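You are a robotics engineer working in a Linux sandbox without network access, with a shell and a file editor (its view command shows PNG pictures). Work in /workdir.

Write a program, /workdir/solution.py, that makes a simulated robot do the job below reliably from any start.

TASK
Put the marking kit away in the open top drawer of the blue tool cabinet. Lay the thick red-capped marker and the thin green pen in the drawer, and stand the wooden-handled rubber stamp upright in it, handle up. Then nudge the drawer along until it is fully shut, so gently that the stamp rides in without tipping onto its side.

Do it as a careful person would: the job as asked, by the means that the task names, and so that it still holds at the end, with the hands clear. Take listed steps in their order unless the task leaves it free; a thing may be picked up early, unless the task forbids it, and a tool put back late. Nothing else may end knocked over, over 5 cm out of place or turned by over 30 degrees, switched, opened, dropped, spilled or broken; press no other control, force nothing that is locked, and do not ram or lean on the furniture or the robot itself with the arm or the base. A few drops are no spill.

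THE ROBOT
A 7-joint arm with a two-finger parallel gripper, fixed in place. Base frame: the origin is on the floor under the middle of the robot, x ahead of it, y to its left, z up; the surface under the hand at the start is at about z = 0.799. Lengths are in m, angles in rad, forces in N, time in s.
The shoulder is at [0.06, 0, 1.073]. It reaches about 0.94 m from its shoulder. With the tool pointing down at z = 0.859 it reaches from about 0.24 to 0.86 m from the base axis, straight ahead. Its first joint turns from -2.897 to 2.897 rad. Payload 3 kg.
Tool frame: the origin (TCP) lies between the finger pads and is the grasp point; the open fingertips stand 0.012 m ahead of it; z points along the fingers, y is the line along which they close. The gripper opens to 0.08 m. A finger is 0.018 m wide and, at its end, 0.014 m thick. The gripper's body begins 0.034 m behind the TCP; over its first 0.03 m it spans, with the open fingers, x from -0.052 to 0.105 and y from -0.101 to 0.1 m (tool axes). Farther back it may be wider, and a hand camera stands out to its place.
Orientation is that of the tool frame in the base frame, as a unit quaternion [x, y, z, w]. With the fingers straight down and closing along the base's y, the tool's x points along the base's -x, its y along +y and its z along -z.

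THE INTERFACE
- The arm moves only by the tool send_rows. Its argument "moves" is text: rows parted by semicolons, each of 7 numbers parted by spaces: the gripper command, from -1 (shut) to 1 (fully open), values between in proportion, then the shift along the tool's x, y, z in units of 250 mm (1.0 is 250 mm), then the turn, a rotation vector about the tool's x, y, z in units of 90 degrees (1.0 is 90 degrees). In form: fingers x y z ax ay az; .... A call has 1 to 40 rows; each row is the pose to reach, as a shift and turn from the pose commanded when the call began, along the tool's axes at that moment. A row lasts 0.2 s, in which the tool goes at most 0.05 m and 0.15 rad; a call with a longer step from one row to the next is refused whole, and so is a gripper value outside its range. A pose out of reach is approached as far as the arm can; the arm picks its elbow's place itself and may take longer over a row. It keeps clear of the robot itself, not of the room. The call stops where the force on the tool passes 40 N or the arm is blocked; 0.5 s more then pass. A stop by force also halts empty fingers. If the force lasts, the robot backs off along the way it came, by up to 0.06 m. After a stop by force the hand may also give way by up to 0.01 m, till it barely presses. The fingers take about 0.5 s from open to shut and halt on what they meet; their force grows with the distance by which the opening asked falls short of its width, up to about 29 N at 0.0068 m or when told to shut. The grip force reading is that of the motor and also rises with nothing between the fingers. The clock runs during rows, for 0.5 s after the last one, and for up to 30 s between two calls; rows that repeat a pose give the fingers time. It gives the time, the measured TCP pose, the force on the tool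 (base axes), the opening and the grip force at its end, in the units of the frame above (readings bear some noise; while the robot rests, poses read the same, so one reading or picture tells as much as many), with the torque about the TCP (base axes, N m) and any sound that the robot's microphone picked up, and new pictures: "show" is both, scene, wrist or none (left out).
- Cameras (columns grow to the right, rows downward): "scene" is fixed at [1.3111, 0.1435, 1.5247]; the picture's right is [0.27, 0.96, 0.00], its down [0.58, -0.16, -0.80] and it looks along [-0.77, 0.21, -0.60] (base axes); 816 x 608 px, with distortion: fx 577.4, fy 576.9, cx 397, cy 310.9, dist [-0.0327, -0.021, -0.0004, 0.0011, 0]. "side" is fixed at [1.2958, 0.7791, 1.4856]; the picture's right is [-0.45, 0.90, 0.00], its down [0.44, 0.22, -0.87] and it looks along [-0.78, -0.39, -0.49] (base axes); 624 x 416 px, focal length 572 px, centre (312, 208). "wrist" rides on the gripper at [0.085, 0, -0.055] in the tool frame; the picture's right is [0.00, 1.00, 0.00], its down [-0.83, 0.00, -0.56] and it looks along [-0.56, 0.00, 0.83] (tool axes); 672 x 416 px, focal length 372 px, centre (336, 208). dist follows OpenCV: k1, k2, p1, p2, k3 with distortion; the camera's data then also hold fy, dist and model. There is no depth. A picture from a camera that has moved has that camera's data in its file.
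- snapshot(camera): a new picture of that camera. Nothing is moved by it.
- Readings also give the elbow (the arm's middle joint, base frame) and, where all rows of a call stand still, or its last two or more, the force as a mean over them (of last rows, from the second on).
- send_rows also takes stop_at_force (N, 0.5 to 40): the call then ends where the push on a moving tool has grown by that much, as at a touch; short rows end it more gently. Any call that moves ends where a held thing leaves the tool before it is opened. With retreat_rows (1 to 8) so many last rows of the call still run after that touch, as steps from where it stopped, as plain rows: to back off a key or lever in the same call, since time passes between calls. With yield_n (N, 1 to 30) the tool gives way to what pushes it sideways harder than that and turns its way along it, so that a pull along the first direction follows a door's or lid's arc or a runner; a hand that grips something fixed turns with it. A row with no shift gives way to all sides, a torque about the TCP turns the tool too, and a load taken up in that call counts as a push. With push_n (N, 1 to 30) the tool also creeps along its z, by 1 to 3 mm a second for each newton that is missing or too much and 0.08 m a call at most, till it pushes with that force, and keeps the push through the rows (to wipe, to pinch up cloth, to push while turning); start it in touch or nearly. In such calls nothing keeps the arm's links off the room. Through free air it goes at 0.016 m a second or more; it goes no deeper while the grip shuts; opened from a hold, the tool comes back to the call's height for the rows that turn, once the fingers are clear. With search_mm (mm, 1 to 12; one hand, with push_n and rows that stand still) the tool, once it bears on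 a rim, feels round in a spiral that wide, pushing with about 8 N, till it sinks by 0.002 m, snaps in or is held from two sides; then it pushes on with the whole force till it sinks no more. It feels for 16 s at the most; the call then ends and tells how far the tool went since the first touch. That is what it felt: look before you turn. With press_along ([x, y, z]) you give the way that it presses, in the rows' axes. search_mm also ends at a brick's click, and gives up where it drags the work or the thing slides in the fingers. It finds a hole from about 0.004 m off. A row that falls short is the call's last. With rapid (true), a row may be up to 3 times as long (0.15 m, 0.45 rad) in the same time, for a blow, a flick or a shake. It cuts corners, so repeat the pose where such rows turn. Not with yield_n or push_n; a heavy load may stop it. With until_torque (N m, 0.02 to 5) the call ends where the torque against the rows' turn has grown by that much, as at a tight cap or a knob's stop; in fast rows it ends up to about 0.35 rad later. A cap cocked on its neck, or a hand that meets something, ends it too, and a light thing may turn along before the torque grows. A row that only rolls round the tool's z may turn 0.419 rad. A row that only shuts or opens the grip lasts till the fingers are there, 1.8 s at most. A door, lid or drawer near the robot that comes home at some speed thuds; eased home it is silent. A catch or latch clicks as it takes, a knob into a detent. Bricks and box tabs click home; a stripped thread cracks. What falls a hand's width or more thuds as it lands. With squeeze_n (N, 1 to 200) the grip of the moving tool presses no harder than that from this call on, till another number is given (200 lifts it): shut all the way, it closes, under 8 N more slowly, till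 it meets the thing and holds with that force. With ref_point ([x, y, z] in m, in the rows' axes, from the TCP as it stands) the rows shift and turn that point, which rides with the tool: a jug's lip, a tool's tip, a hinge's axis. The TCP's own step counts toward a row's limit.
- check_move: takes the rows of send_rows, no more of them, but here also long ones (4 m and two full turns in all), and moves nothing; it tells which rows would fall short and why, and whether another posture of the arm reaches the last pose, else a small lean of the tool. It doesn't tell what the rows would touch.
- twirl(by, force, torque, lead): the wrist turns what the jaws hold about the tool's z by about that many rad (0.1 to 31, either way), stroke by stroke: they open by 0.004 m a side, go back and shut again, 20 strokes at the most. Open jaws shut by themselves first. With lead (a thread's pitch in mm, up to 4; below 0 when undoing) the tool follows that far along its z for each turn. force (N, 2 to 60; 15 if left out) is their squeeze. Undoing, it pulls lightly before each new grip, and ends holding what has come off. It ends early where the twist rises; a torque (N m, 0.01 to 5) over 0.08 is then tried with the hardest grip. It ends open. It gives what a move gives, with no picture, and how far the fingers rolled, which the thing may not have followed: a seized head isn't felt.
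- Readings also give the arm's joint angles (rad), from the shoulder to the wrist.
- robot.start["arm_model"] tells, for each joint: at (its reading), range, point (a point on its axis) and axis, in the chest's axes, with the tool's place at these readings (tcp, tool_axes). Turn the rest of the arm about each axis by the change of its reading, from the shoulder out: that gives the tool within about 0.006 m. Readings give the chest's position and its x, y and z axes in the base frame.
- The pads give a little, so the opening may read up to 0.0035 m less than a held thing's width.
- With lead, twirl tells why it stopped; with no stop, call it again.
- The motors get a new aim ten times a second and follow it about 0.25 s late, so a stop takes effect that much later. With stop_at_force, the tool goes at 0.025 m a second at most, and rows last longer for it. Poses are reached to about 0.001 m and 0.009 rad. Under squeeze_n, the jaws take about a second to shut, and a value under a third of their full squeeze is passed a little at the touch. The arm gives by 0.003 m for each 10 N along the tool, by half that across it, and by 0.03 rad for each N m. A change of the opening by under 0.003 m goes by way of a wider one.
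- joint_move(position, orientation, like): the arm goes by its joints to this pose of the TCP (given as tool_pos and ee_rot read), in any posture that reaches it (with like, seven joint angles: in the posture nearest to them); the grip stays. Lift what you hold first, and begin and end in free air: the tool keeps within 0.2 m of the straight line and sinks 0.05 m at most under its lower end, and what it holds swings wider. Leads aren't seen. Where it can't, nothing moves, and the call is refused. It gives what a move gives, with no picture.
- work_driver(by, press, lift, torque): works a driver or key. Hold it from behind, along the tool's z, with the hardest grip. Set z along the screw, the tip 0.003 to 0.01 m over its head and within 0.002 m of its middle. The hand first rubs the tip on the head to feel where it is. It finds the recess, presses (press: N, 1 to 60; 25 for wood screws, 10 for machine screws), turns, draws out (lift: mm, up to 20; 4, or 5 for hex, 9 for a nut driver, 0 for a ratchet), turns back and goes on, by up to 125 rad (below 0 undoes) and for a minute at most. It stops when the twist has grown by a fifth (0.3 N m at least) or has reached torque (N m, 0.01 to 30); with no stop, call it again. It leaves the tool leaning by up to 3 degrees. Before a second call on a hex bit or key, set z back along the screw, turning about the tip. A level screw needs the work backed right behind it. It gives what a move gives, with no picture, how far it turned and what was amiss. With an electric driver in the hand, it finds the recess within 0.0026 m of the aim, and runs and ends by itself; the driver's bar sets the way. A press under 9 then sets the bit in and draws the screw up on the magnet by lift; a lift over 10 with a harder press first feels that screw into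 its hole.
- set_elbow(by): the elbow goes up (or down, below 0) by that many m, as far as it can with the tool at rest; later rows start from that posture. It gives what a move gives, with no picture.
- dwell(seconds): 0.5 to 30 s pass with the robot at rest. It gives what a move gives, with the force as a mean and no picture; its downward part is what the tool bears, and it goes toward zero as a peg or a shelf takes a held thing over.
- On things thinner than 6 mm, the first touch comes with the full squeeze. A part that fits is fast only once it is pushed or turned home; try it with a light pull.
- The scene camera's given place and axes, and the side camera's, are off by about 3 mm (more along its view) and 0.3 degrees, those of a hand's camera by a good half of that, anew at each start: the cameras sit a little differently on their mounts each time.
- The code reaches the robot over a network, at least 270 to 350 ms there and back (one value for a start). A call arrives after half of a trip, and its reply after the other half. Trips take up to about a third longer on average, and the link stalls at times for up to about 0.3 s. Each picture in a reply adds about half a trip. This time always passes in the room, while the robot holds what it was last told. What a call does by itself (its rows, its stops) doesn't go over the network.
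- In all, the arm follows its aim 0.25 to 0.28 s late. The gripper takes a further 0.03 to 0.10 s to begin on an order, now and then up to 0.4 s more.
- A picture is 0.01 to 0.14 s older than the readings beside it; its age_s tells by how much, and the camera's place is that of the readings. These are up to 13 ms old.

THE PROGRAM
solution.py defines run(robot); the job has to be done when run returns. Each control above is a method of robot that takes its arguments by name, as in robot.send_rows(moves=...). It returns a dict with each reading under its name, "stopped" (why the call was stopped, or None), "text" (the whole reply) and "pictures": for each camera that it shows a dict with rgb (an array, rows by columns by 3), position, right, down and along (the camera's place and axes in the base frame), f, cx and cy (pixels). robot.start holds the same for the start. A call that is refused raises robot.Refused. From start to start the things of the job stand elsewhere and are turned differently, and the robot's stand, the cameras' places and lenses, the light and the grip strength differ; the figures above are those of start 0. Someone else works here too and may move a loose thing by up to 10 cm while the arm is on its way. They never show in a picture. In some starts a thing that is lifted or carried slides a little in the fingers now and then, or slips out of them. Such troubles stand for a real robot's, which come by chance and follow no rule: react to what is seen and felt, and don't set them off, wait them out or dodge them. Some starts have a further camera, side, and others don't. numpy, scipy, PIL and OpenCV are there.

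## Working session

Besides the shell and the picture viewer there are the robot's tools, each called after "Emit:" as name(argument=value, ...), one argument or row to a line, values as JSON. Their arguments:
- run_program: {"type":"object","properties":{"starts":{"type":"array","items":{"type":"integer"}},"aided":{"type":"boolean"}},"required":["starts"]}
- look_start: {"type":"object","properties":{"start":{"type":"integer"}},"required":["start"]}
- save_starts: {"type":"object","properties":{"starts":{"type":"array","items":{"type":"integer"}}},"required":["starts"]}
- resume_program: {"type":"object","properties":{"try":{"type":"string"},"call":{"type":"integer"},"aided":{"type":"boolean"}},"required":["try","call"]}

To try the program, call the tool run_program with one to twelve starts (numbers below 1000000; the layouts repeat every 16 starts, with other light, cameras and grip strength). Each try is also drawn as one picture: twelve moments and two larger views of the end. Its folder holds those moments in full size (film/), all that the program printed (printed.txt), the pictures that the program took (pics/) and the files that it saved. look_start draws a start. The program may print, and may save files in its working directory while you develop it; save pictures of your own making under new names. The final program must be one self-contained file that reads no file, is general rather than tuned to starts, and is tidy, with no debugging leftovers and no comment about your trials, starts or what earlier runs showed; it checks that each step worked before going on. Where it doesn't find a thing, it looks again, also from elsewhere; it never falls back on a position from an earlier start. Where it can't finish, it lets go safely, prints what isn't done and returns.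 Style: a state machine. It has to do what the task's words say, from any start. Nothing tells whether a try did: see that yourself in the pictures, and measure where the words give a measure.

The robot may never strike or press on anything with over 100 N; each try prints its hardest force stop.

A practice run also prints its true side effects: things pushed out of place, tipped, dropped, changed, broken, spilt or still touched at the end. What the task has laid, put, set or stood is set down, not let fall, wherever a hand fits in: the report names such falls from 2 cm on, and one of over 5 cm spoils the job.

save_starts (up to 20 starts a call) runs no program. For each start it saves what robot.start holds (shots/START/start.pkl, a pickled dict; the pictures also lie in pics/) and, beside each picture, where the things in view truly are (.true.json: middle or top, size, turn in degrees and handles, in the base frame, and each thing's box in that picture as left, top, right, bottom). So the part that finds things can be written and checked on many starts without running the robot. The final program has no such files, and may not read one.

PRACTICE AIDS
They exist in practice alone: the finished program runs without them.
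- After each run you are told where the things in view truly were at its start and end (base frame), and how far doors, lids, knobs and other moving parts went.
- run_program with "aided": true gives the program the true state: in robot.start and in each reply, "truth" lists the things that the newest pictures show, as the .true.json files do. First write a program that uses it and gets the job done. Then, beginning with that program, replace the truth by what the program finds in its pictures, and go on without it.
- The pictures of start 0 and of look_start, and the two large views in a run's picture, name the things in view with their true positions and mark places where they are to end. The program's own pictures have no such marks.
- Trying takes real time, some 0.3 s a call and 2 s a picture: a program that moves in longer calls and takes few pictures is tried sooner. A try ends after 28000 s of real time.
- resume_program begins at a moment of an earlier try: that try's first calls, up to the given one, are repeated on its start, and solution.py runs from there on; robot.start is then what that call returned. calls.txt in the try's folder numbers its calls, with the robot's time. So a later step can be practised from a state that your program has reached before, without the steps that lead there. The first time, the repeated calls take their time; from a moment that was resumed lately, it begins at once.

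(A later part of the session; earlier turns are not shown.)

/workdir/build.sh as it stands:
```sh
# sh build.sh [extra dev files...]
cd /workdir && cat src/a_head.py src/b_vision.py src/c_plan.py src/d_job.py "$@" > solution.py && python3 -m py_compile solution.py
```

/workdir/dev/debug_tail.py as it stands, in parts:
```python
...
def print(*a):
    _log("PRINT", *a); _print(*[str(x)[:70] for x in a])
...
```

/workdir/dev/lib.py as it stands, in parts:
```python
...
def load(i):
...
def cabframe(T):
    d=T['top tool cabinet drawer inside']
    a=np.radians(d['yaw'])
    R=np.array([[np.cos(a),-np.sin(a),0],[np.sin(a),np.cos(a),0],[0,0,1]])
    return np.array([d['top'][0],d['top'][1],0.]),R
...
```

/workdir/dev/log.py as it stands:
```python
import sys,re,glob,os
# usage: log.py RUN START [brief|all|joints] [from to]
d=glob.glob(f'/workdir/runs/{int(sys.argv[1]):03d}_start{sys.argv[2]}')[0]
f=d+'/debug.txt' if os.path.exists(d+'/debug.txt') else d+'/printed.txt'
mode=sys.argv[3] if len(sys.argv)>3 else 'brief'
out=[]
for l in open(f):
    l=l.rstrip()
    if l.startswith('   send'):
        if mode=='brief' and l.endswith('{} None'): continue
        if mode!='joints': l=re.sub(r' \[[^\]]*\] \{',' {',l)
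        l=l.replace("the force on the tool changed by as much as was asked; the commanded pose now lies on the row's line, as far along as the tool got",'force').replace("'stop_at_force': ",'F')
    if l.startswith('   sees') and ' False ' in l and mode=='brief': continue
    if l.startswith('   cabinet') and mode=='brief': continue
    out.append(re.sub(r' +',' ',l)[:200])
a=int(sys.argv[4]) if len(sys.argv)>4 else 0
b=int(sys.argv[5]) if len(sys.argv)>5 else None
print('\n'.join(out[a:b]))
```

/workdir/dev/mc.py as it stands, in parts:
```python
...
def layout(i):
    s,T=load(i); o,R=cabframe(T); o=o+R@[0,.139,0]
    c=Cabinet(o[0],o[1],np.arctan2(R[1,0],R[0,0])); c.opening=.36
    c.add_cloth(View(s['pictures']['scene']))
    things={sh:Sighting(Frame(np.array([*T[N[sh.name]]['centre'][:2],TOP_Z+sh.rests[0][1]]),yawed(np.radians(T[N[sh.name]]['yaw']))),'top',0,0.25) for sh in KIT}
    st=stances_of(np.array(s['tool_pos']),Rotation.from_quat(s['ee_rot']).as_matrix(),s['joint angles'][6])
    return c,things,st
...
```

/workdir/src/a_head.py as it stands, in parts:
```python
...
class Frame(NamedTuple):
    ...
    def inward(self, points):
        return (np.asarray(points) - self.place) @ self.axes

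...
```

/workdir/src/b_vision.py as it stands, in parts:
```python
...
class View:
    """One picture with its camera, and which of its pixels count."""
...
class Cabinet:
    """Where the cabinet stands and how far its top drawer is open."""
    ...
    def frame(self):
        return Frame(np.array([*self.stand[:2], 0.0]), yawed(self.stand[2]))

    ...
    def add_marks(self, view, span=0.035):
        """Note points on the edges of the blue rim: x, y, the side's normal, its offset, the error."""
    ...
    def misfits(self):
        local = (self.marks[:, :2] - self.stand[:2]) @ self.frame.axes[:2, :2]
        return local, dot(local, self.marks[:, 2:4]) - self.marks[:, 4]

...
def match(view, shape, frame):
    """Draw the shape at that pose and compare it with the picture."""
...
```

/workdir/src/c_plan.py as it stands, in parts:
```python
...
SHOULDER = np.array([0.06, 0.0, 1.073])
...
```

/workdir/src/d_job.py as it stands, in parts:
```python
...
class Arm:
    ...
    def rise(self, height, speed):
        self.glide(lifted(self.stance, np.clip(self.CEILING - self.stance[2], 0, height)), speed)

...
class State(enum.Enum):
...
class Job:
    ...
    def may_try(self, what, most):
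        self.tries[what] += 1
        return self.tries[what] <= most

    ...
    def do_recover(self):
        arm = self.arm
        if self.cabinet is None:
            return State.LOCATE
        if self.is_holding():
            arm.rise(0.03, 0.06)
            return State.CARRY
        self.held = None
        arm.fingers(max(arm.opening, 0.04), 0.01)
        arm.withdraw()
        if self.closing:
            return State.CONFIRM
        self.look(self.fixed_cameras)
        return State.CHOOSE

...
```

Emit:
run_program(
  starts=[0,1,2],
  aided=true,
)

```text
start 0: the program ran to its end; ended at 204 s after 85 calls; force stops 0; side effects: none; picture: runs/020_start0/film.png
truly, at the start (base frame, m): marker pen middle [0.431, 0.718, 0.969], turned -65.0 degrees; top tool cabinet drawer inside top [0.55, 0.299, 0.799], turned 0.0 degrees; pen middle [0.275, 0.706, 0.965], turned -102.0 degrees; rubber stamp middle [0.434, 0.602, 0.999], turned -72.0 degrees; top tool cabinet drawer middle [0.55, 0.199, 0.841], slid to 0.36 (shut 0.0, open 0.375)
truly, at the end (base frame, m): marker pen middle [0.7, 0.295, 0.808], turned -90.0 degrees; top tool cabinet drawer inside top [0.55, 0.299, 0.799], turned 0.0 degrees; pen middle [0.275, 0.706, 0.965], turned -102.0 degrees; rubber stamp middle [0.55, 0.267, 0.838], turned -91.0 degrees; top tool cabinet drawer middle [0.55, 0.199, 0.841], slid to 0.36 (shut 0.0, open 0.375); lab beaker middle [0.73, 0.56, 1.007], turned 90.0 degrees; polishing cloth middle [0.581, 0.67, 0.961]
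truly, parts that move: top tool cabinet drawer slides from 0 (shut) to 375 (open) mm: 360 at the start, 360 to 360 on the way, 360 at the end; second tool cabinet drawer slides from 0 (shut) to 375 (open) mm: 0 at the start, 0 to 0 on the way, 0 at the end; third tool cabinet drawer slides from 0 (shut) to 375 (open) mm: 0 at the start, 0 to 0 on the way, 0 at the end
MODE blind
the pen is nowhere to be seen
Not done: the pen is not put away; the drawer is not shut.

start 1: the program ran to its end; ended at 22 s after 12 calls; force stops 0; side effects: none; picture: runs/020_start1/film.png
truly, at the start (base frame, m): marker pen middle [0.809, -0.41, 0.969], turned 158.0 degrees; top tool cabinet drawer inside top [0.299, -0.55, 0.799], turned -90.0 degrees; pen middle [0.576, -0.382, 0.965], turned 109.0 degrees; rubber stamp middle [0.657, -0.442, 0.999], turned -119.0 degrees; top tool cabinet drawer middle [0.199, -0.55, 0.841], slid to 0.36 (shut 0.0, open 0.375)
truly, at the end (base frame, m): marker pen middle [0.809, -0.41, 0.969], turned 158.0 degrees; top tool cabinet drawer inside top [0.299, -0.55, 0.799], turned -90.0 degrees; pen middle [0.576, -0.382, 0.965], turned 109.0 degrees; rubber stamp middle [0.657, -0.442, 0.999], turned -119.0 degrees; top tool cabinet drawer middle [0.199, -0.55, 0.841], slid to 0.36 (shut 0.0, open 0.375)
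truly, parts that move: top tool cabinet drawer slides from 0 (shut) to 375 (open) mm: 360 at the start, 360 to 360 on the way, 360 at the end
MODE nocab
no cabinet with an open drawer is to be seen
Not done: the marker is not put away; the pen is not put away; the sta

start 2: the program ran to its end; ended at 63 s after 27 calls; force stops 0; side effects: none; picture: runs/020_start2/film.png
truly, at the start (base frame, m): marker pen middle [0.292, 0.614, 0.969], turned -105.0 degrees; top tool cabinet drawer inside top [0.4, 0.349, 0.799], turned 0.0 degrees; pen middle [0.093, 0.627, 0.965], turned -84.0 degrees; rubber stamp middle [0.29, 0.846, 0.999], turned -91.0 degrees; top tool cabinet drawer middle [0.4, 0.249, 0.841], slid to 0.36 (shut 0.0, open 0.375)
truly, at the end (base frame, m): marker pen middle [0.291, 0.614, 0.969], turned -106.0 degrees; top tool cabinet drawer inside top [0.4, 0.349, 0.799], turned 0.0 degrees; pen middle [0.093, 0.627, 0.965], turned -84.0 degrees; rubber stamp middle [0.29, 0.846, 0.999], turned -91.0 degrees; top tool cabinet drawer middle [0.4, 0.249, 0.841], slid to 0.36 (shut 0.0, open 0.375); polishing cloth middle [0.43, 0.72, 0.961]; lab beaker middle [0.63, 0.654, 1.007], turned 90.0 degrees; measuring jug middle [0.61, 0.8, 1.032], turned 90.0 degrees; second tool cabinet drawer middle [0.4, 0.609, 0.694], slid to 0.0 (shut 0.0, open 0.375)
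truly, parts that move: top tool cabinet drawer slides from 0 (shut) to 375 (open) mm: 360 at the start, 360 to 360 on the way, 360 at the end; second tool cabinet drawer slides from 0 (shut) to 375 (open) mm: 0 at the start, 0 to 0 on the way, 0 at the end; third tool cabinet drawer slides from 0 (shut) to 375 (open) mm: 0 at the start, 0 to 0 on the way, 0 at the end
MODE nocarry
carry: DEV no way to carry
carry: DEV no way to carry
carry: DEV no way to carry
carry: DEV no way to carry
carry: DEV no way to carry
carry: DEV no way to carry
carry: DEV no way to carry
carry: DEV no way to carry
carry: DEV no way to carry
carry: DEV no way to carry
carry: DEV no way to carry
carry: DEV no way to carry
carry: DEV no way to carry
carry: DEV no way to carry
carry: DEV no way to carry
carry: DEV no way to carry
carry: DEV no way to carry
carry: DEV no way to carry
carry: DEV no way to carry
carry: DEV no way to carry
carry: DEV no way to carry
carry: DEV no way to carry
carry: DEV no way to carry
carry: DEV no way to carry
carry: DEV no way to carry
carry: DEV no way to carry
carry: DEV no way to carry
carry: DEV no way to carry
carry: DEV no way to carry
carry: DEV no way to carry
carry: DEV no way to carry
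carry: DEV no way to carry
carry: DEV no way to carry
carry: DEV no way to carry
carry: DEV no way to carry
carry: DEV no way to carry
carry: DEV no way to carry
carry: DEV no way to carry
carry: DEV no way to carry
carry: DEV no way to carry
carry: DEV no way to carry
Not done: the marker is not put away; the pen is not put away; the sta
```

```bash
cd /workdir && python3 - <<'E'
def sub(f, a, b):
    p=f'/workdir/src/{f}.py'; s=open(p).read()
    assert s.count(a)==1,(f,a,s.count(a))
    open(p,'w').write(s.replace(a,b))
sub('d_job','''            arm.rise(0.03, 0.06)
            return State.CARRY
''','''            arm.rise(0.03, 0.06)
            return State.CARRY if self.may_try("resumed carries", 10) else State.GIVE_UP
''')
E
sh build.sh dev/debug_tail.py && echo ok
```

```text
ok
```

Emit:
run_program(
  starts=[41004,41005,41006,41007,41008,41009,41010,41011,41012,41013,41014,41015],
)

```text
start 41004: the program ran to its end; ended at 252 s after 94 calls; force stops 0; side effects: none; picture: runs/021_start41004/film.png
truly, at the start (base frame, m): marker pen middle [0.771, 0.073, 0.969], turned -121.0 degrees; top tool cabinet drawer inside top [0.6, -0.248, 0.799], turned -45.0 degrees; pen middle [0.596, 0.081, 0.965], turned 159.0 degrees; rubber stamp middle [0.786, 0.34, 0.999], turned 103.0 degrees; top tool cabinet drawer middle [0.529, -0.319, 0.841], slid to 0.36 (shut 0.0, open 0.375); parts bin middle [0.255, 0.58, 1.293], turned -45.0 degrees
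truly, at the end (base frame, m): marker pen middle [0.938, -0.13, 0.807], turned -134.0 degrees; pen middle [0.768, 0.128, 0.803], turned -135.0 degrees; rubber stamp middle [0.828, -0.02, 0.838], turned -146.0 degrees; top tool cabinet drawer middle [0.784, -0.065, 0.841], slid to -0.0 (shut 0.0, open 0.375); polishing cloth middle [0.884, -0.008, 0.961]; lab beaker middle [0.982, -0.261, 1.007], turned 45.0 degrees; measuring jug middle [1.068, -0.078, 1.032], turned 45.0 degrees; second tool cabinet drawer middle [0.784, -0.065, 0.694], slid to 0.0 (shut 0.0, open 0.375)
truly, parts that move: top tool cabinet drawer slides from 0 (shut) to 375 (open) mm: 360 at the start, -0 to 360.1 on the way, -0 at the end; second tool cabinet drawer slides from 0 (shut) to 375 (open) mm: 0 at the start, 0 to 0 on the way, 0 at the end
The kit is put away and the drawer is shut.

start 41005: the program ran to its end; ended at 274 s after 116 calls; force stops 0; side effects: none; picture: runs/021_start41005/film.png
truly, at the start (base frame, m): marker pen middle [0.527, -0.429, 0.969], turned -158.0 degrees; top tool cabinet drawer inside top [0.299, -0.55, 0.799], turned -90.0 degrees; pen middle [0.549, -0.315, 0.965], turned 158.0 degrees; rubber stamp middle [0.852, -0.258, 0.999], turned -38.0 degrees; top tool cabinet drawer middle [0.199, -0.55, 0.841], slid to 0.36 (shut 0.0, open 0.375)
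truly, at the end (base frame, m): marker pen middle [0.631, -0.7, 0.808], turned 180.0 degrees; pen middle [0.689, -0.398, 0.804], turned -179.0 degrees; rubber stamp middle [0.63, -0.55, 0.838], turned 0.0 degrees; top tool cabinet drawer middle [0.559, -0.55, 0.841], slid to -0.0 (shut 0.0, open 0.375); polishing cloth middle [0.67, -0.581, 0.961]; lab beaker middle [0.56, -0.844, 1.007], turned 0.0 degrees; measuring jug middle [0.75, -0.76, 1.032], turned 0.0 degrees; second tool cabinet drawer middle [0.559, -0.55, 0.694], slid to 0.0 (shut 0.0, open 0.375)
truly, parts that move: top tool cabinet drawer slides from 0 (shut) to 375 (open) mm: 360 at the start, -0 to 360 on the way, -0 at the end; second tool cabinet drawer slides from 0 (shut) to 375 (open) mm: 0 at the start, 0 to 0 on the way, 0 at the end; third tool cabinet drawer slides from 0 (shut) to 375 (open) mm: 0 at the start, 0 to 0 on the way, 0 at the end
carry: the move was stopped in row 31: the held thing left the tool; t
The kit is put away and the drawer is shut.

start 41006: the program ran to its end; ended at 264 s after 108 calls; force stops 0; side effects: none; picture: runs/021_start41006/film.png
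truly, at the start (base frame, m): marker pen middle [0.49, 0.796, 0.969], turned 76.0 degrees; top tool cabinet drawer inside top [0.6, 0.349, 0.799], turned 0.0 degrees; pen middle [0.465, 0.538, 0.965], turned -176.0 degrees; rubber stamp middle [0.412, 0.718, 0.999], turned 13.0 degrees; top tool cabinet drawer middle [0.6, 0.249, 0.841], slid to 0.36 (shut 0.0, open 0.375)
truly, at the end (base frame, m): marker pen middle [0.753, 0.763, 0.808], turned 90.0 degrees; pen middle [0.449, 0.734, 0.804], turned -90.0 degrees; rubber stamp middle [0.597, 0.674, 0.838], turned 88.0 degrees; top tool cabinet drawer middle [0.6, 0.609, 0.841], slid to -0.0 (shut 0.0, open 0.375); lab beaker middle [0.803, 0.61, 1.007], turned 90.0 degrees; polishing cloth middle [0.631, 0.72, 0.961]; measuring jug middle [0.81, 0.8, 1.032], turned 90.0 degrees; second tool cabinet drawer middle [0.6, 0.609, 0.694], slid to 0.0 (shut 0.0, open 0.375)
truly, parts that move: top tool cabinet drawer slides from 0 (shut) to 375 (open) mm: 360 at the start, -0 to 360 on the way, -0 at the end; second tool cabinet drawer slides from 0 (shut) to 375 (open) mm: 0 at the start, 0 to 0 on the way, 0 at the end; third tool cabinet drawer slides from 0 (shut) to 375 (open) mm: 0 at the start, 0 to 0 on the way, 0 at the end
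The kit is put away and the drawer is shut.

start 41007: the program ran to its end; ended at 259 s after 99 calls; force stops 0; side effects: none; picture: runs/021_start41007/film.png
truly, at the start (base frame, m): marker pen middle [0.234, 0.749, 0.969], turned 148.0 degrees; top tool cabinet drawer inside top [0.35, 0.549, 0.799], turned 0.0 degrees; pen middle [0.129, 0.78, 0.965], turned 90.0 degrees; rubber stamp middle [0.12, 0.898, 0.999], turned -126.0 degrees; top tool cabinet drawer middle [0.35, 0.449, 0.841], slid to 0.36 (shut 0.0, open 0.375)
truly, at the end (base frame, m): marker pen middle [0.5, 0.878, 0.808], turned 90.0 degrees; pen middle [0.201, 0.969, 0.804], turned 90.0 degrees; rubber stamp middle [0.351, 0.818, 0.838], turned 105.0 degrees; top tool cabinet drawer middle [0.35, 0.809, 0.841], slid to -0.0 (shut 0.0, open 0.375); polishing cloth middle [0.38, 0.92, 0.961]; lab beaker middle [0.619, 0.81, 1.007], turned 90.0 degrees; measuring jug middle [0.56, 1.0, 1.032], turned 90.0 degrees; second tool cabinet drawer middle [0.35, 0.809, 0.694], slid to 0.0 (shut 0.0, open 0.375)
truly, parts that move: top tool cabinet drawer slides from 0 (shut) to 375 (open) mm: 360 at the start, -0 to 360 on the way, -0 at the end; second tool cabinet drawer slides from 0 (shut) to 375 (open) mm: 0 at the start, 0 to 0 on the way, 0 at the end; third tool cabinet drawer slides from 0 (shut) to 375 (open) mm: 0 at the start, 0 to 0 on the way, 0 at the end
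The kit is put away and the drawer is shut.

start 41008: the program ran to its end; ended at 229 s after 88 calls; force stops 0; side effects: none; picture: runs/021_start41008/film.png
truly, at the start (base frame, m): marker pen middle [0.431, 0.718, 0.969], turned -65.0 degrees; top tool cabinet drawer inside top [0.55, 0.299, 0.799], turned 0.0 degrees; pen middle [0.275, 0.706, 0.965], turned -102.0 degrees; rubber stamp middle [0.434, 0.602, 0.999], turned -72.0 degrees; top tool cabinet drawer middle [0.55, 0.199, 0.841], slid to 0.36 (shut 0.0, open 0.375)
truly, at the end (base frame, m): marker pen middle [0.711, 0.655, 0.808], turned -89.0 degrees; pen middle [0.404, 0.68, 0.803], turned -90.0 degrees; rubber stamp middle [0.559, 0.624, 0.838], turned -89.0 degrees; top tool cabinet drawer middle [0.55, 0.559, 0.841], slid to -0.0 (shut 0.0, open 0.375); lab beaker middle [0.73, 0.56, 1.007], turned 90.0 degrees; polishing cloth middle [0.581, 0.67, 0.961]; measuring jug middle [0.76, 0.75, 1.032], turned 90.0 degrees; second tool cabinet drawer middle [0.55, 0.559, 0.694], slid to 0.0 (shut 0.0, open 0.375)
truly, parts that move: top tool cabinet drawer slides from 0 (shut) to 375 (open) mm: 360 at the start, -0 to 360 on the way, -0 at the end; second tool cabinet drawer slides from 0 (shut) to 375 (open) mm: 0 at the start, 0 to 0 on the way, 0 at the end
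The kit is put away and the drawer is shut.

start 41009: the program ran to its end; ended at 230 s after 90 calls; force stops 0; side effects: none; picture: runs/021_start41009/film.png
truly, at the start (base frame, m): marker pen middle [0.809, -0.41, 0.969], turned 158.0 degrees; top tool cabinet drawer inside top [0.299, -0.55, 0.799], turned -90.0 degrees; pen middle [0.576, -0.382, 0.965], turned 109.0 degrees; rubber stamp middle [0.657, -0.442, 0.999], turned -119.0 degrees; top tool cabinet drawer middle [0.199, -0.55, 0.841], slid to 0.36 (shut 0.0, open 0.375)
truly, at the end (base frame, m): marker pen middle [0.602, -0.403, 0.808], turned 0.0 degrees; pen middle [0.63, -0.699, 0.804], turned -180.0 degrees; rubber stamp middle [0.631, -0.551, 0.838], turned 178.0 degrees; top tool cabinet drawer middle [0.559, -0.55, 0.841], slid to -0.0 (shut 0.0, open 0.375); polishing cloth middle [0.67, -0.581, 0.961]; lab beaker middle [0.592, -0.78, 1.007], turned 0.0 degrees; measuring jug middle [0.75, -0.76, 1.032], turned 0.0 degrees; second tool cabinet drawer middle [0.559, -0.55, 0.694], slid to 0.0 (shut 0.0, open 0.375)
truly, parts that move: top tool cabinet drawer slides from 0 (shut) to 375 (open) mm: 360 at the start, -0 to 360 on the way, -0 at the end; third tool cabinet drawer slides from 0 (shut) to 375 (open) mm: 0 at the start, 0 to 0 on the way, 0 at the end; second tool cabinet drawer slides from 0 (shut) to 375 (open) mm: 0 at the start, 0 to 0 on the way, 0 at the end
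The kit is put away and the drawer is shut.

start 41010: the program ran to its end; ended at 232 s after 90 calls; force stops 0; side effects: none; picture: runs/021_start41010/film.png
truly, at the start (base frame, m): marker pen middle [0.292, 0.614, 0.969], turned -105.0 degrees; top tool cabinet drawer inside top [0.4, 0.349, 0.799], turned 0.0 degrees; pen middle [0.093, 0.627, 0.965], turned -84.0 degrees; rubber stamp middle [0.29, 0.846, 0.999], turned -91.0 degrees; top tool cabinet drawer middle [0.4, 0.249, 0.841], slid to 0.36 (shut 0.0, open 0.375)
truly, at the end (base frame, m): marker pen middle [0.549, 0.673, 0.808], turned -90.0 degrees; pen middle [0.249, 0.761, 0.804], turned -90.0 degrees; rubber stamp middle [0.398, 0.703, 0.838], turned -75.0 degrees; top tool cabinet drawer middle [0.4, 0.609, 0.841], slid to -0.0 (shut 0.0, open 0.375); polishing cloth middle [0.431, 0.72, 0.961]; lab beaker middle [0.63, 0.654, 1.007], turned 90.0 degrees; measuring jug middle [0.61, 0.8, 1.032], turned 90.0 degrees; second tool cabinet drawer middle [0.4, 0.609, 0.694], slid to 0.0 (shut 0.0, open 0.375)
truly, parts that move: top tool cabinet drawer slides from 0 (shut) to 375 (open) mm: 360 at the start, -0 to 360 on the way, -0 at the end; second tool cabinet drawer slides from 0 (shut) to 375 (open) mm: 0 at the start, 0 to 0 on the way, 0 at the end; third tool cabinet drawer slides from 0 (shut) to 375 (open) mm: 0 at the start, 0 to 0 on the way, 0 at the end
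The kit is put away and the drawer is shut.

start 41011: the program ran to its end; ended at 227 s after 89 calls; force stops 0; side effects: none; picture: runs/021_start41011/film.png
truly, at the start (base frame, m): marker pen middle [0.407, 0.686, 0.969], turned -11.0 degrees; top tool cabinet drawer inside top [0.55, 0.399, 0.799], turned 0.0 degrees; pen middle [0.28, 0.619, 0.965], turned 96.0 degrees; rubber stamp middle [0.273, 0.718, 0.999], turned 180.0 degrees; top tool cabinet drawer middle [0.55, 0.299, 0.841], slid to 0.36 (shut 0.0, open 0.375)
truly, at the end (base frame, m): marker pen middle [0.4, 0.726, 0.808], turned -90.0 degrees; pen middle [0.703, 0.726, 0.804], turned 90.0 degrees; rubber stamp middle [0.551, 0.727, 0.838], turned 91.0 degrees; top tool cabinet drawer middle [0.55, 0.659, 0.841], slid to -0.0 (shut 0.0, open 0.375); lab beaker middle [0.726, 0.661, 1.007], turned 90.0 degrees; polishing cloth middle [0.58, 0.77, 0.961]; measuring jug middle [0.76, 0.85, 1.032], turned 90.0 degrees; second tool cabinet drawer middle [0.55, 0.659, 0.694], slid to 0.0 (shut 0.0, open 0.375)
truly, parts that move: top tool cabinet drawer slides from 0 (shut) to 375 (open) mm: 360 at the start, -0 to 360 on the way, -0 at the end; second tool cabinet drawer slides from 0 (shut) to 375 (open) mm: 0 at the start, 0 to 0 on the way, 0 at the end; third tool cabinet drawer slides from 0 (shut) to 375 (open) mm: 0 at the start, 0 to 0 on the way, 0 at the end
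The kit is put away and the drawer is shut.

start 41012: the program ran to its end; ended at 369 s after 168 calls; force stops 0; side effects: none; picture: runs/021_start41012/film.png
truly, at the start (base frame, m): marker pen middle [0.745, 0.213, 0.969], turned -119.0 degrees; top tool cabinet drawer inside top [0.53, -0.177, 0.799], turned -45.0 degrees; pen middle [0.624, 0.152, 0.965], turned -67.0 degrees; rubber stamp middle [0.537, 0.239, 0.999], turned 56.0 degrees; top tool cabinet drawer middle [0.459, -0.248, 0.841], slid to 0.36 (shut 0.0, open 0.375)
truly, at the end (base frame, m): marker pen middle [0.867, -0.049, 0.808], turned -135.0 degrees; pen middle [0.804, 0.01, 0.804], turned -135.0 degrees; rubber stamp middle [0.74, 0.078, 0.838], turned 44.0 degrees; top tool cabinet drawer middle [0.713, 0.006, 0.841], slid to -0.0 (shut 0.0, open 0.375); polishing cloth middle [0.813, 0.063, 0.961]; lab beaker middle [0.903, -0.129, 1.007], turned 45.0 degrees; measuring jug middle [0.997, -0.007, 1.032], turned 45.0 degrees; second tool cabinet drawer middle [0.713, 0.006, 0.694], slid to 0.0 (shut 0.0, open 0.375)
truly, parts that move: top tool cabinet drawer slides from 0 (shut) to 375 (open) mm: 360 at the start, -0 to 360.5 on the way, -0 at the end; second tool cabinet drawer slides from 0 (shut) to 375 (open) mm: 0 at the start, 0 to 0 on the way, 0 at the end; third tool cabinet drawer slides from 0 (shut) to 375 (open) mm: 0 at the start, 0 to 0 on the way, 0 at the end
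carry: the move was stopped in row 22: the held thing left the tool; t
carry: the move was stopped in row 11: the held thing left the tool; t
grip: the move was stopped in row 5: the held thing left the tool; the
The kit is put away and the drawer is shut.

start 41013: the program ran to its end; ended at 319 s after 139 calls; force stops 0; side effects: none; picture: runs/021_start41013/film.png
truly, at the start (base frame, m): marker pen middle [0.783, 0.445, 0.969], turned 36.0 degrees; top tool cabinet drawer inside top [0.636, 0.141, 0.799], turned -45.0 degrees; pen middle [0.689, 0.564, 0.965], turned -117.0 degrees; rubber stamp middle [0.692, 0.386, 0.999], turned -35.0 degrees; top tool cabinet drawer middle [0.565, 0.07, 0.841], slid to 0.36 (shut 0.0, open 0.375)
truly, at the end (base frame, m): marker pen middle [1.0, 0.287, 0.807], turned -135.0 degrees; pen middle [0.767, 0.477, 0.804], turned 30.0 degrees; rubber stamp middle [0.869, 0.375, 0.838], turned -137.0 degrees; top tool cabinet drawer middle [0.819, 0.324, 0.841], slid to -0.0 (shut 0.0, open 0.375); polishing cloth middle [0.919, 0.381, 0.961]; lab beaker middle [1.025, 0.121, 1.007], turned 45.0 degrees; measuring jug middle [1.103, 0.311, 1.032], turned 45.0 degrees; second tool cabinet drawer middle [0.819, 0.324, 0.694], slid to 0.0 (shut 0.0, open 0.375)
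truly, parts that move: top tool cabinet drawer slides from 0 (shut) to 375 (open) mm: 360 at the start, -0 to 360 on the way, -0 at the end; second tool cabinet drawer slides from 0 (shut) to 375 (open) mm: 0 at the start, 0 to 0 on the way, 0 at the end; third tool cabinet drawer slides from 0 (shut) to 375 (open) mm: 0 at the start, 0 to 0 on the way, 0 at the end
carry: the move was stopped in row 18: the held thing left the tool; t
carry: the move was stopped in row 22: the held thing left the tool; t
The kit is put away and the drawer is shut.

start 41014: the program ran to its end; ended at 464 s after 199 calls; force stops 0; side effects: none; picture: runs/021_start41014/film.png
truly, at the start (base frame, m): marker pen middle [0.197, 0.64, 0.969], turned -72.0 degrees; top tool cabinet drawer inside top [0.45, 0.399, 0.799], turned 0.0 degrees; pen middle [0.177, 0.814, 0.965], turned -92.0 degrees; rubber stamp middle [0.238, 0.871, 0.999], turned -177.0 degrees; top tool cabinet drawer middle [0.45, 0.299, 0.841], slid to 0.36 (shut 0.0, open 0.375)
truly, at the end (base frame, m): marker pen middle [0.6, 0.726, 0.807], turned -90.0 degrees; pen middle [0.274, 0.73, 0.804], turned 60.0 degrees; rubber stamp middle [0.45, 0.73, 0.838], turned -89.0 degrees; top tool cabinet drawer middle [0.45, 0.659, 0.841], slid to -0.0 (shut 0.0, open 0.375); lab beaker middle [0.618, 0.66, 1.007], turned 90.0 degrees; polishing cloth middle [0.48, 0.77, 0.961]; measuring jug middle [0.66, 0.85, 1.032], turned 90.0 degrees; second tool cabinet drawer middle [0.45, 0.659, 0.694], slid to 0.0 (shut 0.0, open 0.375)
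truly, parts that move: top tool cabinet drawer slides from 0 (shut) to 375 (open) mm: 360 at the start, -0 to 360 on the way, -0 at the end; second tool cabinet drawer slides from 0 (shut) to 375 (open) mm: 0 at the start, 0 to 0 on the way, 0 at the end; third tool cabinet drawer slides from 0 (shut) to 375 (open) mm: 0 at the start, 0 to 0 on the way, 0 at the end
carry: the move was stopped in row 26: the held thing left the tool; t
carry: the move was stopped in row 29: the held thing left the tool; t
carry: the stamp is no longer in the fingers
The kit is put away and the drawer is shut.

start 41015: the program ran to its end; ended at 225 s after 90 calls; force stops 0; side effects: none; picture: runs/021_start41015/film.png
truly, at the start (base frame, m): marker pen middle [0.778, -0.269, 0.969], turned -76.0 degrees; top tool cabinet drawer inside top [0.349, -0.5, 0.799], turned -90.0 degrees; pen middle [0.584, -0.237, 0.965], turned -2.0 degrees; rubber stamp middle [0.898, -0.222, 0.999], turned -109.0 degrees; top tool cabinet drawer middle [0.249, -0.5, 0.841], slid to 0.36 (shut 0.0, open 0.375)
truly, at the end (base frame, m): marker pen middle [0.641, -0.648, 0.808], turned -135.0 degrees; pen middle [0.729, -0.351, 0.804], turned 0.0 degrees; rubber stamp middle [0.672, -0.473, 0.838], turned -1.0 degrees; top tool cabinet drawer middle [0.609, -0.5, 0.841], slid to -0.0 (shut 0.0, open 0.375); polishing cloth middle [0.72, -0.531, 0.961]; lab beaker middle [0.64, -0.73, 1.007], turned 0.0 degrees; measuring jug middle [0.8, -0.71, 1.032], turned 0.0 degrees; second tool cabinet drawer middle [0.609, -0.5, 0.694], slid to 0.0 (shut 0.0, open 0.375)
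truly, parts that move: top tool cabinet drawer slides from 0 (shut) to 375 (open) mm: 360 at the start, -0 to 360 on the way, -0 at the end; second tool cabinet drawer slides from 0 (shut) to 375 (open) mm: 0 at the start, 0 to 0 on the way, 0 at the end; third tool cabinet drawer slides from 0 (shut) to 375 (open) mm: 0 at the start, 0 to 0 on the way, 0 at the end
The kit is put away and the drawer is shut.
```

```bash
cd /workdir && cat > dev/caberr.py <<'E'
import glob,re,sys,numpy as np
sys.path.insert(0,'/workdir/dev')
from lib import load, cabframe
import functools
@functools.lru_cache(None)
def true(i):
    s,T=load(i); o,R=cabframe(T); return o+R@[0,.139,0],R
rows=[]
for f in sorted(glob.glob('/workdir/runs/*/debug.txt')):
    run,st=re.match(r'(\d+)_start(\d+)',f.split('/')[-2]).groups()
    if int(run) not in map(int,sys.argv[1:]): continue
    o,R=true(int(st)%16); E=[]
    for l in open(f):
        m=re.match(r'\s+cabinet \[(.*?)\]',l)
        if m:
            c=np.array(m.group(1).split(),float); e=R[:2,:2].T@(c[:2]-o[:2]); a=(c[2]-np.arctan2(R[1,0],R[0,0])+np.pi)%(2*np.pi)-np.pi
            E.append([*e*1000,np.degrees(a)])
    E=np.array(E); rows.append(np.abs(E).max(0))
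    if np.abs(E[:,:2]).max()>4.5 or np.abs(E[:,2]).max()>.6: print(run,st,np.round(E[[0,1,len(E)//2,-1]],1).tolist())
print(len(rows),np.round(np.percentile(rows,[50,90,100],axis=0),1).tolist())
E
python3 dev/caberr.py 12 13 17 18 21; python3 dev/log.py 21 41008 all | grep -E "sees|cabinet|SET_DOWN" | cut -c1-120 | head -40
```

```text
012 207 [[5.5, -2.3, 0.1], [4.5, 0.7, -0.2], [4.5, 2.2, 0.2], [4.3, 2.1, 0.1]]
013 212 [[1.0, -3.5, -0.2], [1.3, -4.9, -0.1], [2.7, -3.5, 0.1], [2.3, -3.1, -0.1]]
013 222 [[2.5, -0.7, -0.1], [1.3, -2.2, -0.4], [1.6, -4.4, -0.1], [1.5, -3.8, -0.1]]
018 3012 [[-1.6, -3.5, -0.2], [-1.4, -4.8, -0.1], [-0.8, -4.8, -0.1], [3.8, -4.9, -0.1]]
018 3013 [[2.3, -3.7, -0.5], [2.3, -3.7, -0.5], [1.6, -5.9, -0.5], [1.6, -0.7, -0.6]]
018 3015 [[4.2, -3.0, -0.1], [3.9, -2.9, -0.1], [1.6, -3.5, -0.4], [2.7, -5.0, 0.1]]
018 3018 [[-0.6, -0.2, 0.0], [-0.6, -0.2, 0.0], [-0.9, -0.1, -0.0], [-0.8, -4.7, -0.0]]
021 41004 [[5.7, -2.7, 0.7], [5.9, -2.9, 0.6], [3.7, 3.9, 0.1], [1.8, -3.7, 0.5]]
021 41006 [[2.6, 0.3, 0.1], [1.6, -1.8, -0.4], [2.0, -4.5, -0.3], [2.6, -4.1, -0.2]]
021 41008 [[10.2, 0.4, -0.1], [10.1, -2.0, 0.5], [5.5, -2.9, 0.5], [6.4, -2.4, 0.6]]
60 [[2.1, 1.8, 0.2], [3.9, 4.9, 0.4], [11.4, 5.9, 0.7]]
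 sees marker True top 0 [0.4327 0.7176 0.969 ] -65 0.46 [0.95 1. ]
 sees pen True top 0 [0.2788 0.7051 0.965 ] -103 0.4 [0.91 1. ]
 sees stamp True top 0 [0.4332 0.6023 1.024 ] 108 0.43 [0.94 1. ]
 cabinet [ 0.5602 0.4384 -0.001 ] 0.3539999999999999 1823
 sees marker True top 0 [0.431 0.7212 0.969 ] -65 0.15 [0.97 1. ]
 sees pen True top 0 [0.2782 0.7073 0.965 ] -103 0.27 [0.94 0.85]
 sees stamp False top 0 [0.4332 0.6023 1.024 ] 108 0.43 [0.99 0.16]
 cabinet [0.5601 0.436 0.0095] None 1861
 sees marker True top 0 [0.4305 0.721 0.969 ] -65 0.1 [0.96 1. ]
 sees pen True top 0 [0.2782 0.7073 0.965 ] -103 0.27 [0.95 0.73]
 sees stamp False top 0 [0.4332 0.6023 1.024 ] 108 0.43 [0. 0.]
 cabinet [0.5614 0.4353 0.0088] None 1873
 sees marker True top 0 [0.4309 0.7201 0.969 ] -65 0.08 [0.95 1. ]
 sees pen True top 0 [0.2782 0.7073 0.965 ] -103 0.27 [0.89 0.34]
 sees stamp False top 0 [0.4332 0.6023 1.024 ] 108 0.43 [0. 0.]
 cabinet [0.5614 0.4353 0.0086] None 1881
SET_DOWN #19 marker>drawer0
 sees marker True drawer 0 [0.7124 0.2978 0.808 ] -89 0.3 [0.97 0.84]
 sees pen False top 0 [0.2782 0.7073 0.965 ] -103 0.27 [0. 0.]
 sees stamp False top 0 [0.4332 0.6023 1.024 ] 108 0.43 [0. 0.]
 cabinet [0.5614 0.4353 0.0086] None 1881
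 sees marker False drawer 0 [0.7124 0.2978 0.808 ] -89 0.3 [0. 0.]
 sees pen True top 0 [0.2767 0.7097 0.965 ] -103 0.19 [0.89 1. ]
 sees stamp False top 0 [0.4332 0.6023 1.024 ] 108 0.43 [0. 0.]
 cabinet [0.556 0.4352 0.0093] None 1882
 sees marker False drawer 0 [0.7124 0.2978 0.808 ] -89 0.3 [0. 0.]
 sees pen True top 0 [0.2772 0.7096 0.965 ] -103 0.15 [0.88 1. ]
 sees stamp False top 0 [0.4332 0.6023 1.024 ] 108 0.43 [0. 0.]
 cabinet [0.5555 0.4351 0.009 ] None 1882
 sees marker False drawer 0 [0.7124 0.2978 0.808 ] -89 0.3 [0. 0.]
 sees pen True top 0 [0.2769 0.7106 0.965 ] -103 0.13 [0.91 0.94]
 sees stamp False top 0 [0.4332 0.6023 1.024 ] 108 0.43 [0. 0.]
 cabinet [0.5555 0.4351 0.009 ] None 1882
SET_DOWN #43 pen>drawer0
 sees marker False drawer 0 [0.7124 0.2978 0.808 ] -89 0.3 [0. 0.]
 sees pen True drawer 0 [0.4053 0.3243 0.804 ] -90 0.2 [0.91 1. ]
 sees stamp False top 0 [0.4332 0.6023 1.024 ] 108 0.43 [0. 0.]
 cabinet [0.5555 0.4351 0.009 ] None 1882
 sees marker False drawer 0 [0.7124 0.2978 0.808 ] -89 0.3 [0. 0.]
 sees pen False drawer 0 [0.4053 0.3243 0.804 ] -90 0.2 [0. 0.]
```

```bash
cd /workdir && ls runs/021_start41008/pics | head -20; cat dev/lib.py | head -40; cat runs/021_start41008/pics/$(ls runs/021_start41008/pics | grep json | head -1)
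```

```text
000_scene.json
000_scene.png
000_side.json
000_side.png
000_wrist.json
000_wrist.png
003_wrist.json
003_wrist.png
007_wrist.json
007_wrist.png
008_scene.json
008_scene.png
013_wrist.json
013_wrist.png
014_scene.json
014_scene.png
016_wrist.json
016_wrist.png
033_wrist.json
033_wrist.png
import pickle, json, numpy as np, cv2, glob
def load(i):
    s=pickle.load(open(f'/workdir/shots/{i}/start.pkl','rb'))
    T={}
    for c in ['scene','side','wrist']:
        try:
            for t in json.load(open(f'/workdir/shots/{i}/pics/000_{c}.true.json'))['things']:
                T.setdefault(t['name'],t)
        except FileNotFoundError: pass
    return s,T
def cabframe(T):
    d=T['top tool cabinet drawer inside']
    a=np.radians(d['yaw'])
    R=np.array([[np.cos(a),-np.sin(a),0],[np.sin(a),np.cos(a),0],[0,0,1]])
    return np.array([d['top'][0],d['top'][1],0.]),R
def project(p,P):
    P=np.asarray(P,float)-p['position']
    z=P@p['along']; x=P@p['right']/z; y=P@p['down']/z
    if 'dist' in p:
        k1,k2,p1,p2,k3=p['dist']; r=np.minimum(x*x+y*y,1.5)
        g=1+k1*r+k2*r*r+k3*r**3
        x,y=x*g+2*p1*x*y+p2*(r+2*x*x), y*g+p1*(r+2*y*y)+2*p2*x*y
    u=np.where(z>0.02,p['f']*x+p['cx'],-1e4); v=np.where(z>0.02,p.get('fy',p['f'])*y+p['cy'],-1e4)
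    return np.stack([u,v],-1)
def sample(p,P):
    uv=project(p,P).astype(np.float32)
    im=cv2.remap(p['rgb'],uv[...,0],uv[...,1],cv2.INTER_LINEAR)
    H,W=p['rgb'].shape[:2]
    ok=(uv[...,0]>=0)&(uv[...,0]<=W-1)&(uv[...,1]>=0)&(uv[...,1]<=H-1)
    return im,ok
{"position": [0.7934, -0.3881, 1.4849], "right": [0.8591, 0.5117, 0.0], "down": [0.2489, -0.4178, -0.8738], "along": [-0.4471, 0.7507, -0.4863], "f": 703.5, "cx": 397.0, "cy": 310.9, "fy": 702.9, "dist": [-0.0327, -0.021, -0.0004, 0.0011, 0], "model": "radial", "age_s": 0.084}
```

```bash
cd /workdir && cat > dev/marks.py <<'E'
import sys,json,glob,types; sys.path.insert(0,'/workdir/dev')
from lib import load, cabframe
exec(''.join(open(f'/workdir/src/{n}.py').read() for n in ['a_head','b_vision','c_plan','d_job']))
from PIL import Image
run,st=int(sys.argv[1]),int(sys.argv[2]); d=f'/workdir/runs/{run:03d}_start{st}/pics/'
s,T=load(st%16); o,R=cabframe(T); o=o+R@[0,.139,0]
def pic(n):
    p=json.load(open(d+n+'.json')); p['rgb']=np.array(Image.open(d+n+'.png').convert('RGB')); return p
out=[]
for n in sys.argv[3:]:
    p=pic(n); v=View(p); c=Cabinet(o[0],o[1],np.arctan2(R[1,0],R[0,0])); c.add_marks(v)
    _,mis=c.misfits(); im=p['rgb'].copy()
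    for key in np.unique(c.marks[:,2:5],axis=0):
        k=(c.marks[:,2:5]==key).all(1); print(n,key,k.sum(),np.round(np.percentile(mis[k],[10,50,90])*1000,1),round(c.marks[k,5].mean()*1000,1))
    b=(v.colour['blue']*255).astype(np.uint8)
    out.append(cv2.resize(np.hstack([im,np.dstack([b]*3)]),(1344,int(1344*im.shape[0]/im.shape[1]/2))))
Image.fromarray(np.vstack(out)).save('/workdir/dev/o.jpg')
E
python3 dev/marks.py 21 41008 000_scene 000_side 000_wrist 003_wrist 007_wrist 013_wrist 033_wrist; python3 dev/marks.py 21 41008 003_wrist 007_wrist >/dev/null
```

```text
000_scene [-1.     0.     0.332] 20 [-13.6 -12.7 -12.5] 23.9
000_scene [-1.    0.    0.34] 21 [-10.5  -9.5  -8.5] 23.6
000_scene [ 0.    -1.    -0.008] 31 [1.5 2.5 3.5] 15.1
000_scene [0.    1.    0.452] 22 [-17.  -15.5 -14.5] 27.1
000_scene [0.   1.   0.46] 20 [-9.5 -8.  -7.4] 27.6
000_side [-1.     0.     0.332] 17 [-14.2 -13.5 -12. ] 21.3
000_side [-1.    0.    0.34] 18 [-12.6 -10.2  -4.5] 21.4
000_side [ 0.    -1.    -0.008] 31 [-4.5 -4.  -3.5] 14.2
000_side [ 0. -1.  0.] 32 [-5.5  0.   2. ] 14.4
000_side [1.    0.    0.332] 7 [0.8 1.  1.5] 8.0
000_wrist [ 0.    -1.    -0.008] 5 [3.  3.5 3.5] 6.0
003_wrist [ 0.    -1.    -0.008] 32 [-4.  -3.5 -3.5] 5.8
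003_wrist [ 0. -1.  0.] 32 [-1.5 -0.5  2. ] 5.7
003_wrist [0.    1.    0.452] 18 [-6.5 -6.  -5. ] 5.4
003_wrist [0.   1.   0.46] 16 [-4.  -3.  -2.5] 5.7
003_wrist [1.    0.    0.332] 14 [-10.5 -10.   -2.9] 9.8
007_wrist [-1.     0.     0.332] 5 [-7.  -6.5 -6.2] 2.9
007_wrist [-1.    0.    0.34] 5 [-14.4  -6.   -4.3] 3.0
007_wrist [0.    1.    0.452] 19 [-7.5 -6.5 -5.5] 3.0
007_wrist [0.   1.   0.46] 18 [-4.7 -4.  -3. ] 3.0
013_wrist [-1.     0.     0.332] 6 [-9.5 -9.2 -3. ] 2.9
013_wrist [-1.    0.    0.34] 5 [-10.8 -10.   -9.2] 2.9
013_wrist [0.    1.    0.452] 12 [-9.  -7.7 -6. ] 2.7
013_wrist [0.   1.   0.46] 12 [-7.  -6.5 -5. ] 2.7
```

View /workdir/dev/o.jpg

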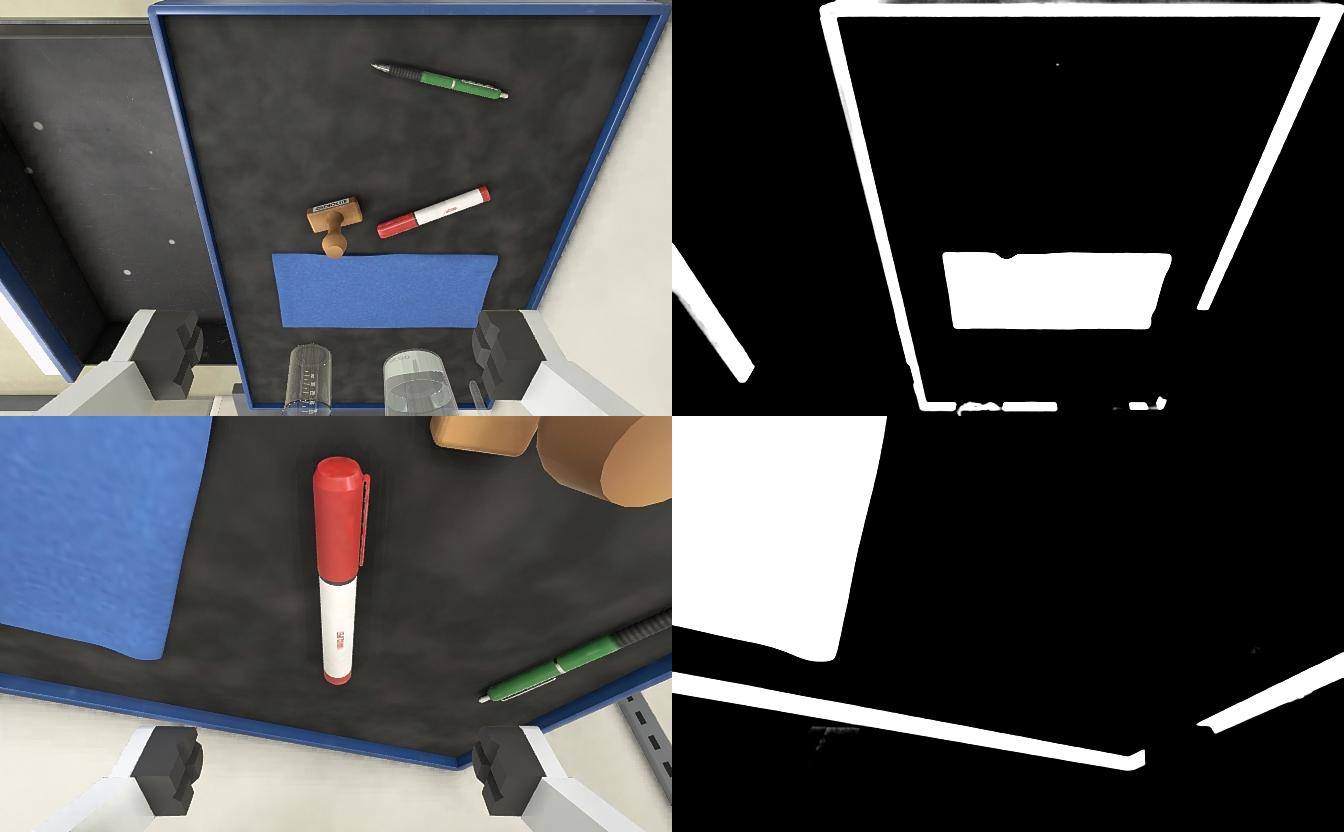

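```bash
cd /workdir && cat > dev/marks2.py <<'E'
import sys,json,glob,types,re; sys.path.insert(0,'/workdir/dev')
from lib import load, cabframe
exec(''.join(open(f'/workdir/src/{n}.py').read() for n in ['a_head','b_vision','c_plan','d_job']))
from PIL import Image
acc=collections.defaultdict(list)
for d in sorted(glob.glob('/workdir/runs/0[12][781]_start*/pics/')):
    run,st=map(int,re.search(r'(\d+)_start(\d+)',d).groups())
    if run not in (17,18,21): continue
    s,T=load(st%16); o,R=cabframe(T); o=o+R@[0,.139,0]; per=collections.defaultdict(list)
    for f in sorted(glob.glob(d+'*_wrist.json'))[1:9]:
        p=json.load(open(f)); p['rgb']=np.array(Image.open(f[:-4]+'png').convert('RGB'))
        v=View(p); c=Cabinet(o[0],o[1],np.arctan2(R[1,0],R[0,0])); c.add_marks(v); _,mis=c.misfits()
        eye=c.frame.inward(v.camera.place)
        for key in np.unique(c.marks[:,2:5],axis=0):
            k=(c.marks[:,2:5]==key).all(1)
            if k.sum()>3: per[tuple(np.round(key,3).tolist())+(bool(eye[:2]@key[:2]<key[2]),)].append(np.median(mis[k])*1000)
    for key,v in per.items(): acc[key].append(np.median(v))
for key in sorted(acc): print(key,len(acc[key]),np.round(np.percentile(acc[key],[0,10,50,90,100]),1))
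E
python3 dev/marks2.py
```

```text
(-1.0, 0.0, 0.332, False) 3 [-3.  -2.5 -0.5  0.3  0.5]
(-1.0, 0.0, 0.332, True) 36 [-7.5 -4.7 -2.5 -1.   2.5]
(-1.0, 0.0, 0.34, True) 36 [-4.5 -3.5 -0.5  1.4  4. ]
(0.0, -1.0, -0.008, False) 9 [-4.5 -3.3 -2.   0.7  1.5]
(0.0, -1.0, -0.008, True) 30 [-5.5 -4.3 -2.5  0.1  2. ]
(0.0, -1.0, 0.0, True) 30 [-2.  -1.   0.9  3.6  5.3]
(0.0, 1.0, 0.452, True) 36 [-10.5  -8.1  -4.5  -1.    1. ]
(0.0, 1.0, 0.46, True) 36 [-7.5 -4.6 -1.5  2.9  6. ]
(1.0, 0.0, 0.332, True) 3 [-10.   -9.7  -8.4  -7.7  -7.5]
```

```bash
cd /workdir && cat > /tmp/t2.py <<'E'
import sys
src=open('/workdir/dev/mc.py').read().split("if __name__")[0]; exec(src)
for i in range(16):
    c,things,st=layout(i); b=c.frame.inward(np.zeros(3))
    print(i,'robot in cab frame',np.round(b[:2],2),round(np.degrees(-c.stand[2])),'|',' '.join(f"{sh.name[0]}{np.round(c.frame.inward(s.frame.place)[:2],2)} r{np.linalg.norm(s.frame.place[:2]-SHOULDER[:2]):.2f}" for sh,s in things.items()),'start',np.round(c.frame.inward(st[:3]),2))
E
python3 /tmp/t2.py
```

```text
0 robot in cab frame [-0.55 -0.44] 0 | m[-0.12  0.28] r0.81 p[-0.28  0.27] r0.74 s[-0.12  0.16] r0.71 start [-0.15 -0.15  1.19]
1 robot in cab frame [-0.55 -0.44] 90 | m[-0.14  0.37] r0.85 p[-0.17  0.14] r0.64 s[-0.11  0.22] r0.74 start [-0.06 -0.36  1.16]
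2 robot in cab frame [-0.4  -0.49] 0 | m[-0.11  0.13] r0.66 p[-0.31  0.14] r0.63 s[-0.11  0.36] r0.88 start [-0.26 -0.05  1.21]
3 robot in cab frame [-0.55 -0.54] 0 | m[-0.14  0.15] r0.77 p[-0.27  0.08] r0.66 s[-0.28  0.18] r0.75 start [-0.48 -0.17  1.25]
4 robot in cab frame [-0.5  -0.39] 45 | m[-0.12  0.29] r0.72 p[-0.17  0.16] r0.58 s[-0.29  0.16] r0.53 start [-0.3   0.09  1.24]
5 robot in cab frame [-0.35 -0.69] 45 | m[-0.11  0.18] r0.85 p[-0.26  0.2 ] r0.84 s[-0.13  0.07] r0.74 start [-0.36 -0.31  1.26]
6 robot in cab frame [-0.45 -0.54] 0 | m[-0.25  0.1 ] r0.65 p[-0.27  0.28] r0.82 s[-0.21  0.33] r0.89 start [-0.07 -0.4   1.17]
7 robot in cab frame [-0.5  -0.49] 90 | m[-0.23  0.29] r0.77 p[-0.26  0.1 ] r0.58 s[-0.28  0.41] r0.87 start [-0.54  0.04  1.22]
8 robot in cab frame [-0.5  -0.39] 0 | m[-0.15  0.22] r0.67 p[-0.25  0.16] r0.58 s[-0.18  0.4 ] r0.83 start [-0.43  0.03  1.21]
9 robot in cab frame [-0.4  -0.49] 0 | m[-0.12  0.26] r0.79 p[-0.07  0.03] r0.59 s[-0.15  0.41] r0.91 start [ 0.05 -0.2   1.24]
10 robot in cab frame [-0.65 -0.34] 0 | m[-0.13  0.23] r0.73 p[-0.27  0.1 ] r0.54 s[-0.16  0.37] r0.83 start [-0.31 -0.17  1.25]
11 robot in cab frame [-0.4  -0.64] 45 | m[-0.23  0.08] r0.69 p[-0.29  0.13] r0.73 s[-0.11  0.22] r0.86 start [-0.47 -0.25  1.23]
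12 robot in cab frame [-0.6  -0.39] 45 | m[-0.11  0.21] r0.71 p[-0.24  0.09] r0.54 s[-0.28  0.41] r0.80 start [-0.11 -0.16  1.19]
13 robot in cab frame [-0.55 -0.44] 90 | m[-0.12  0.09] r0.63 p[-0.24  0.11] r0.58 s[-0.29  0.41] r0.83 start [-0.04 -0.4   1.25]
14 robot in cab frame [-0.6  -0.49] 0 | m[-0.11  0.31] r0.90 p[-0.13  0.05] r0.67 s[-0.19  0.23] r0.80 start [-0.56 -0.08  1.25]
15 robot in cab frame [-0.35 -0.69] 0 | m[-0.12  0.06] r0.77 p[-0.22  0.09] r0.78 s[-0.23  0.21] r0.90 start [-0.27 -0.16  1.18]
```

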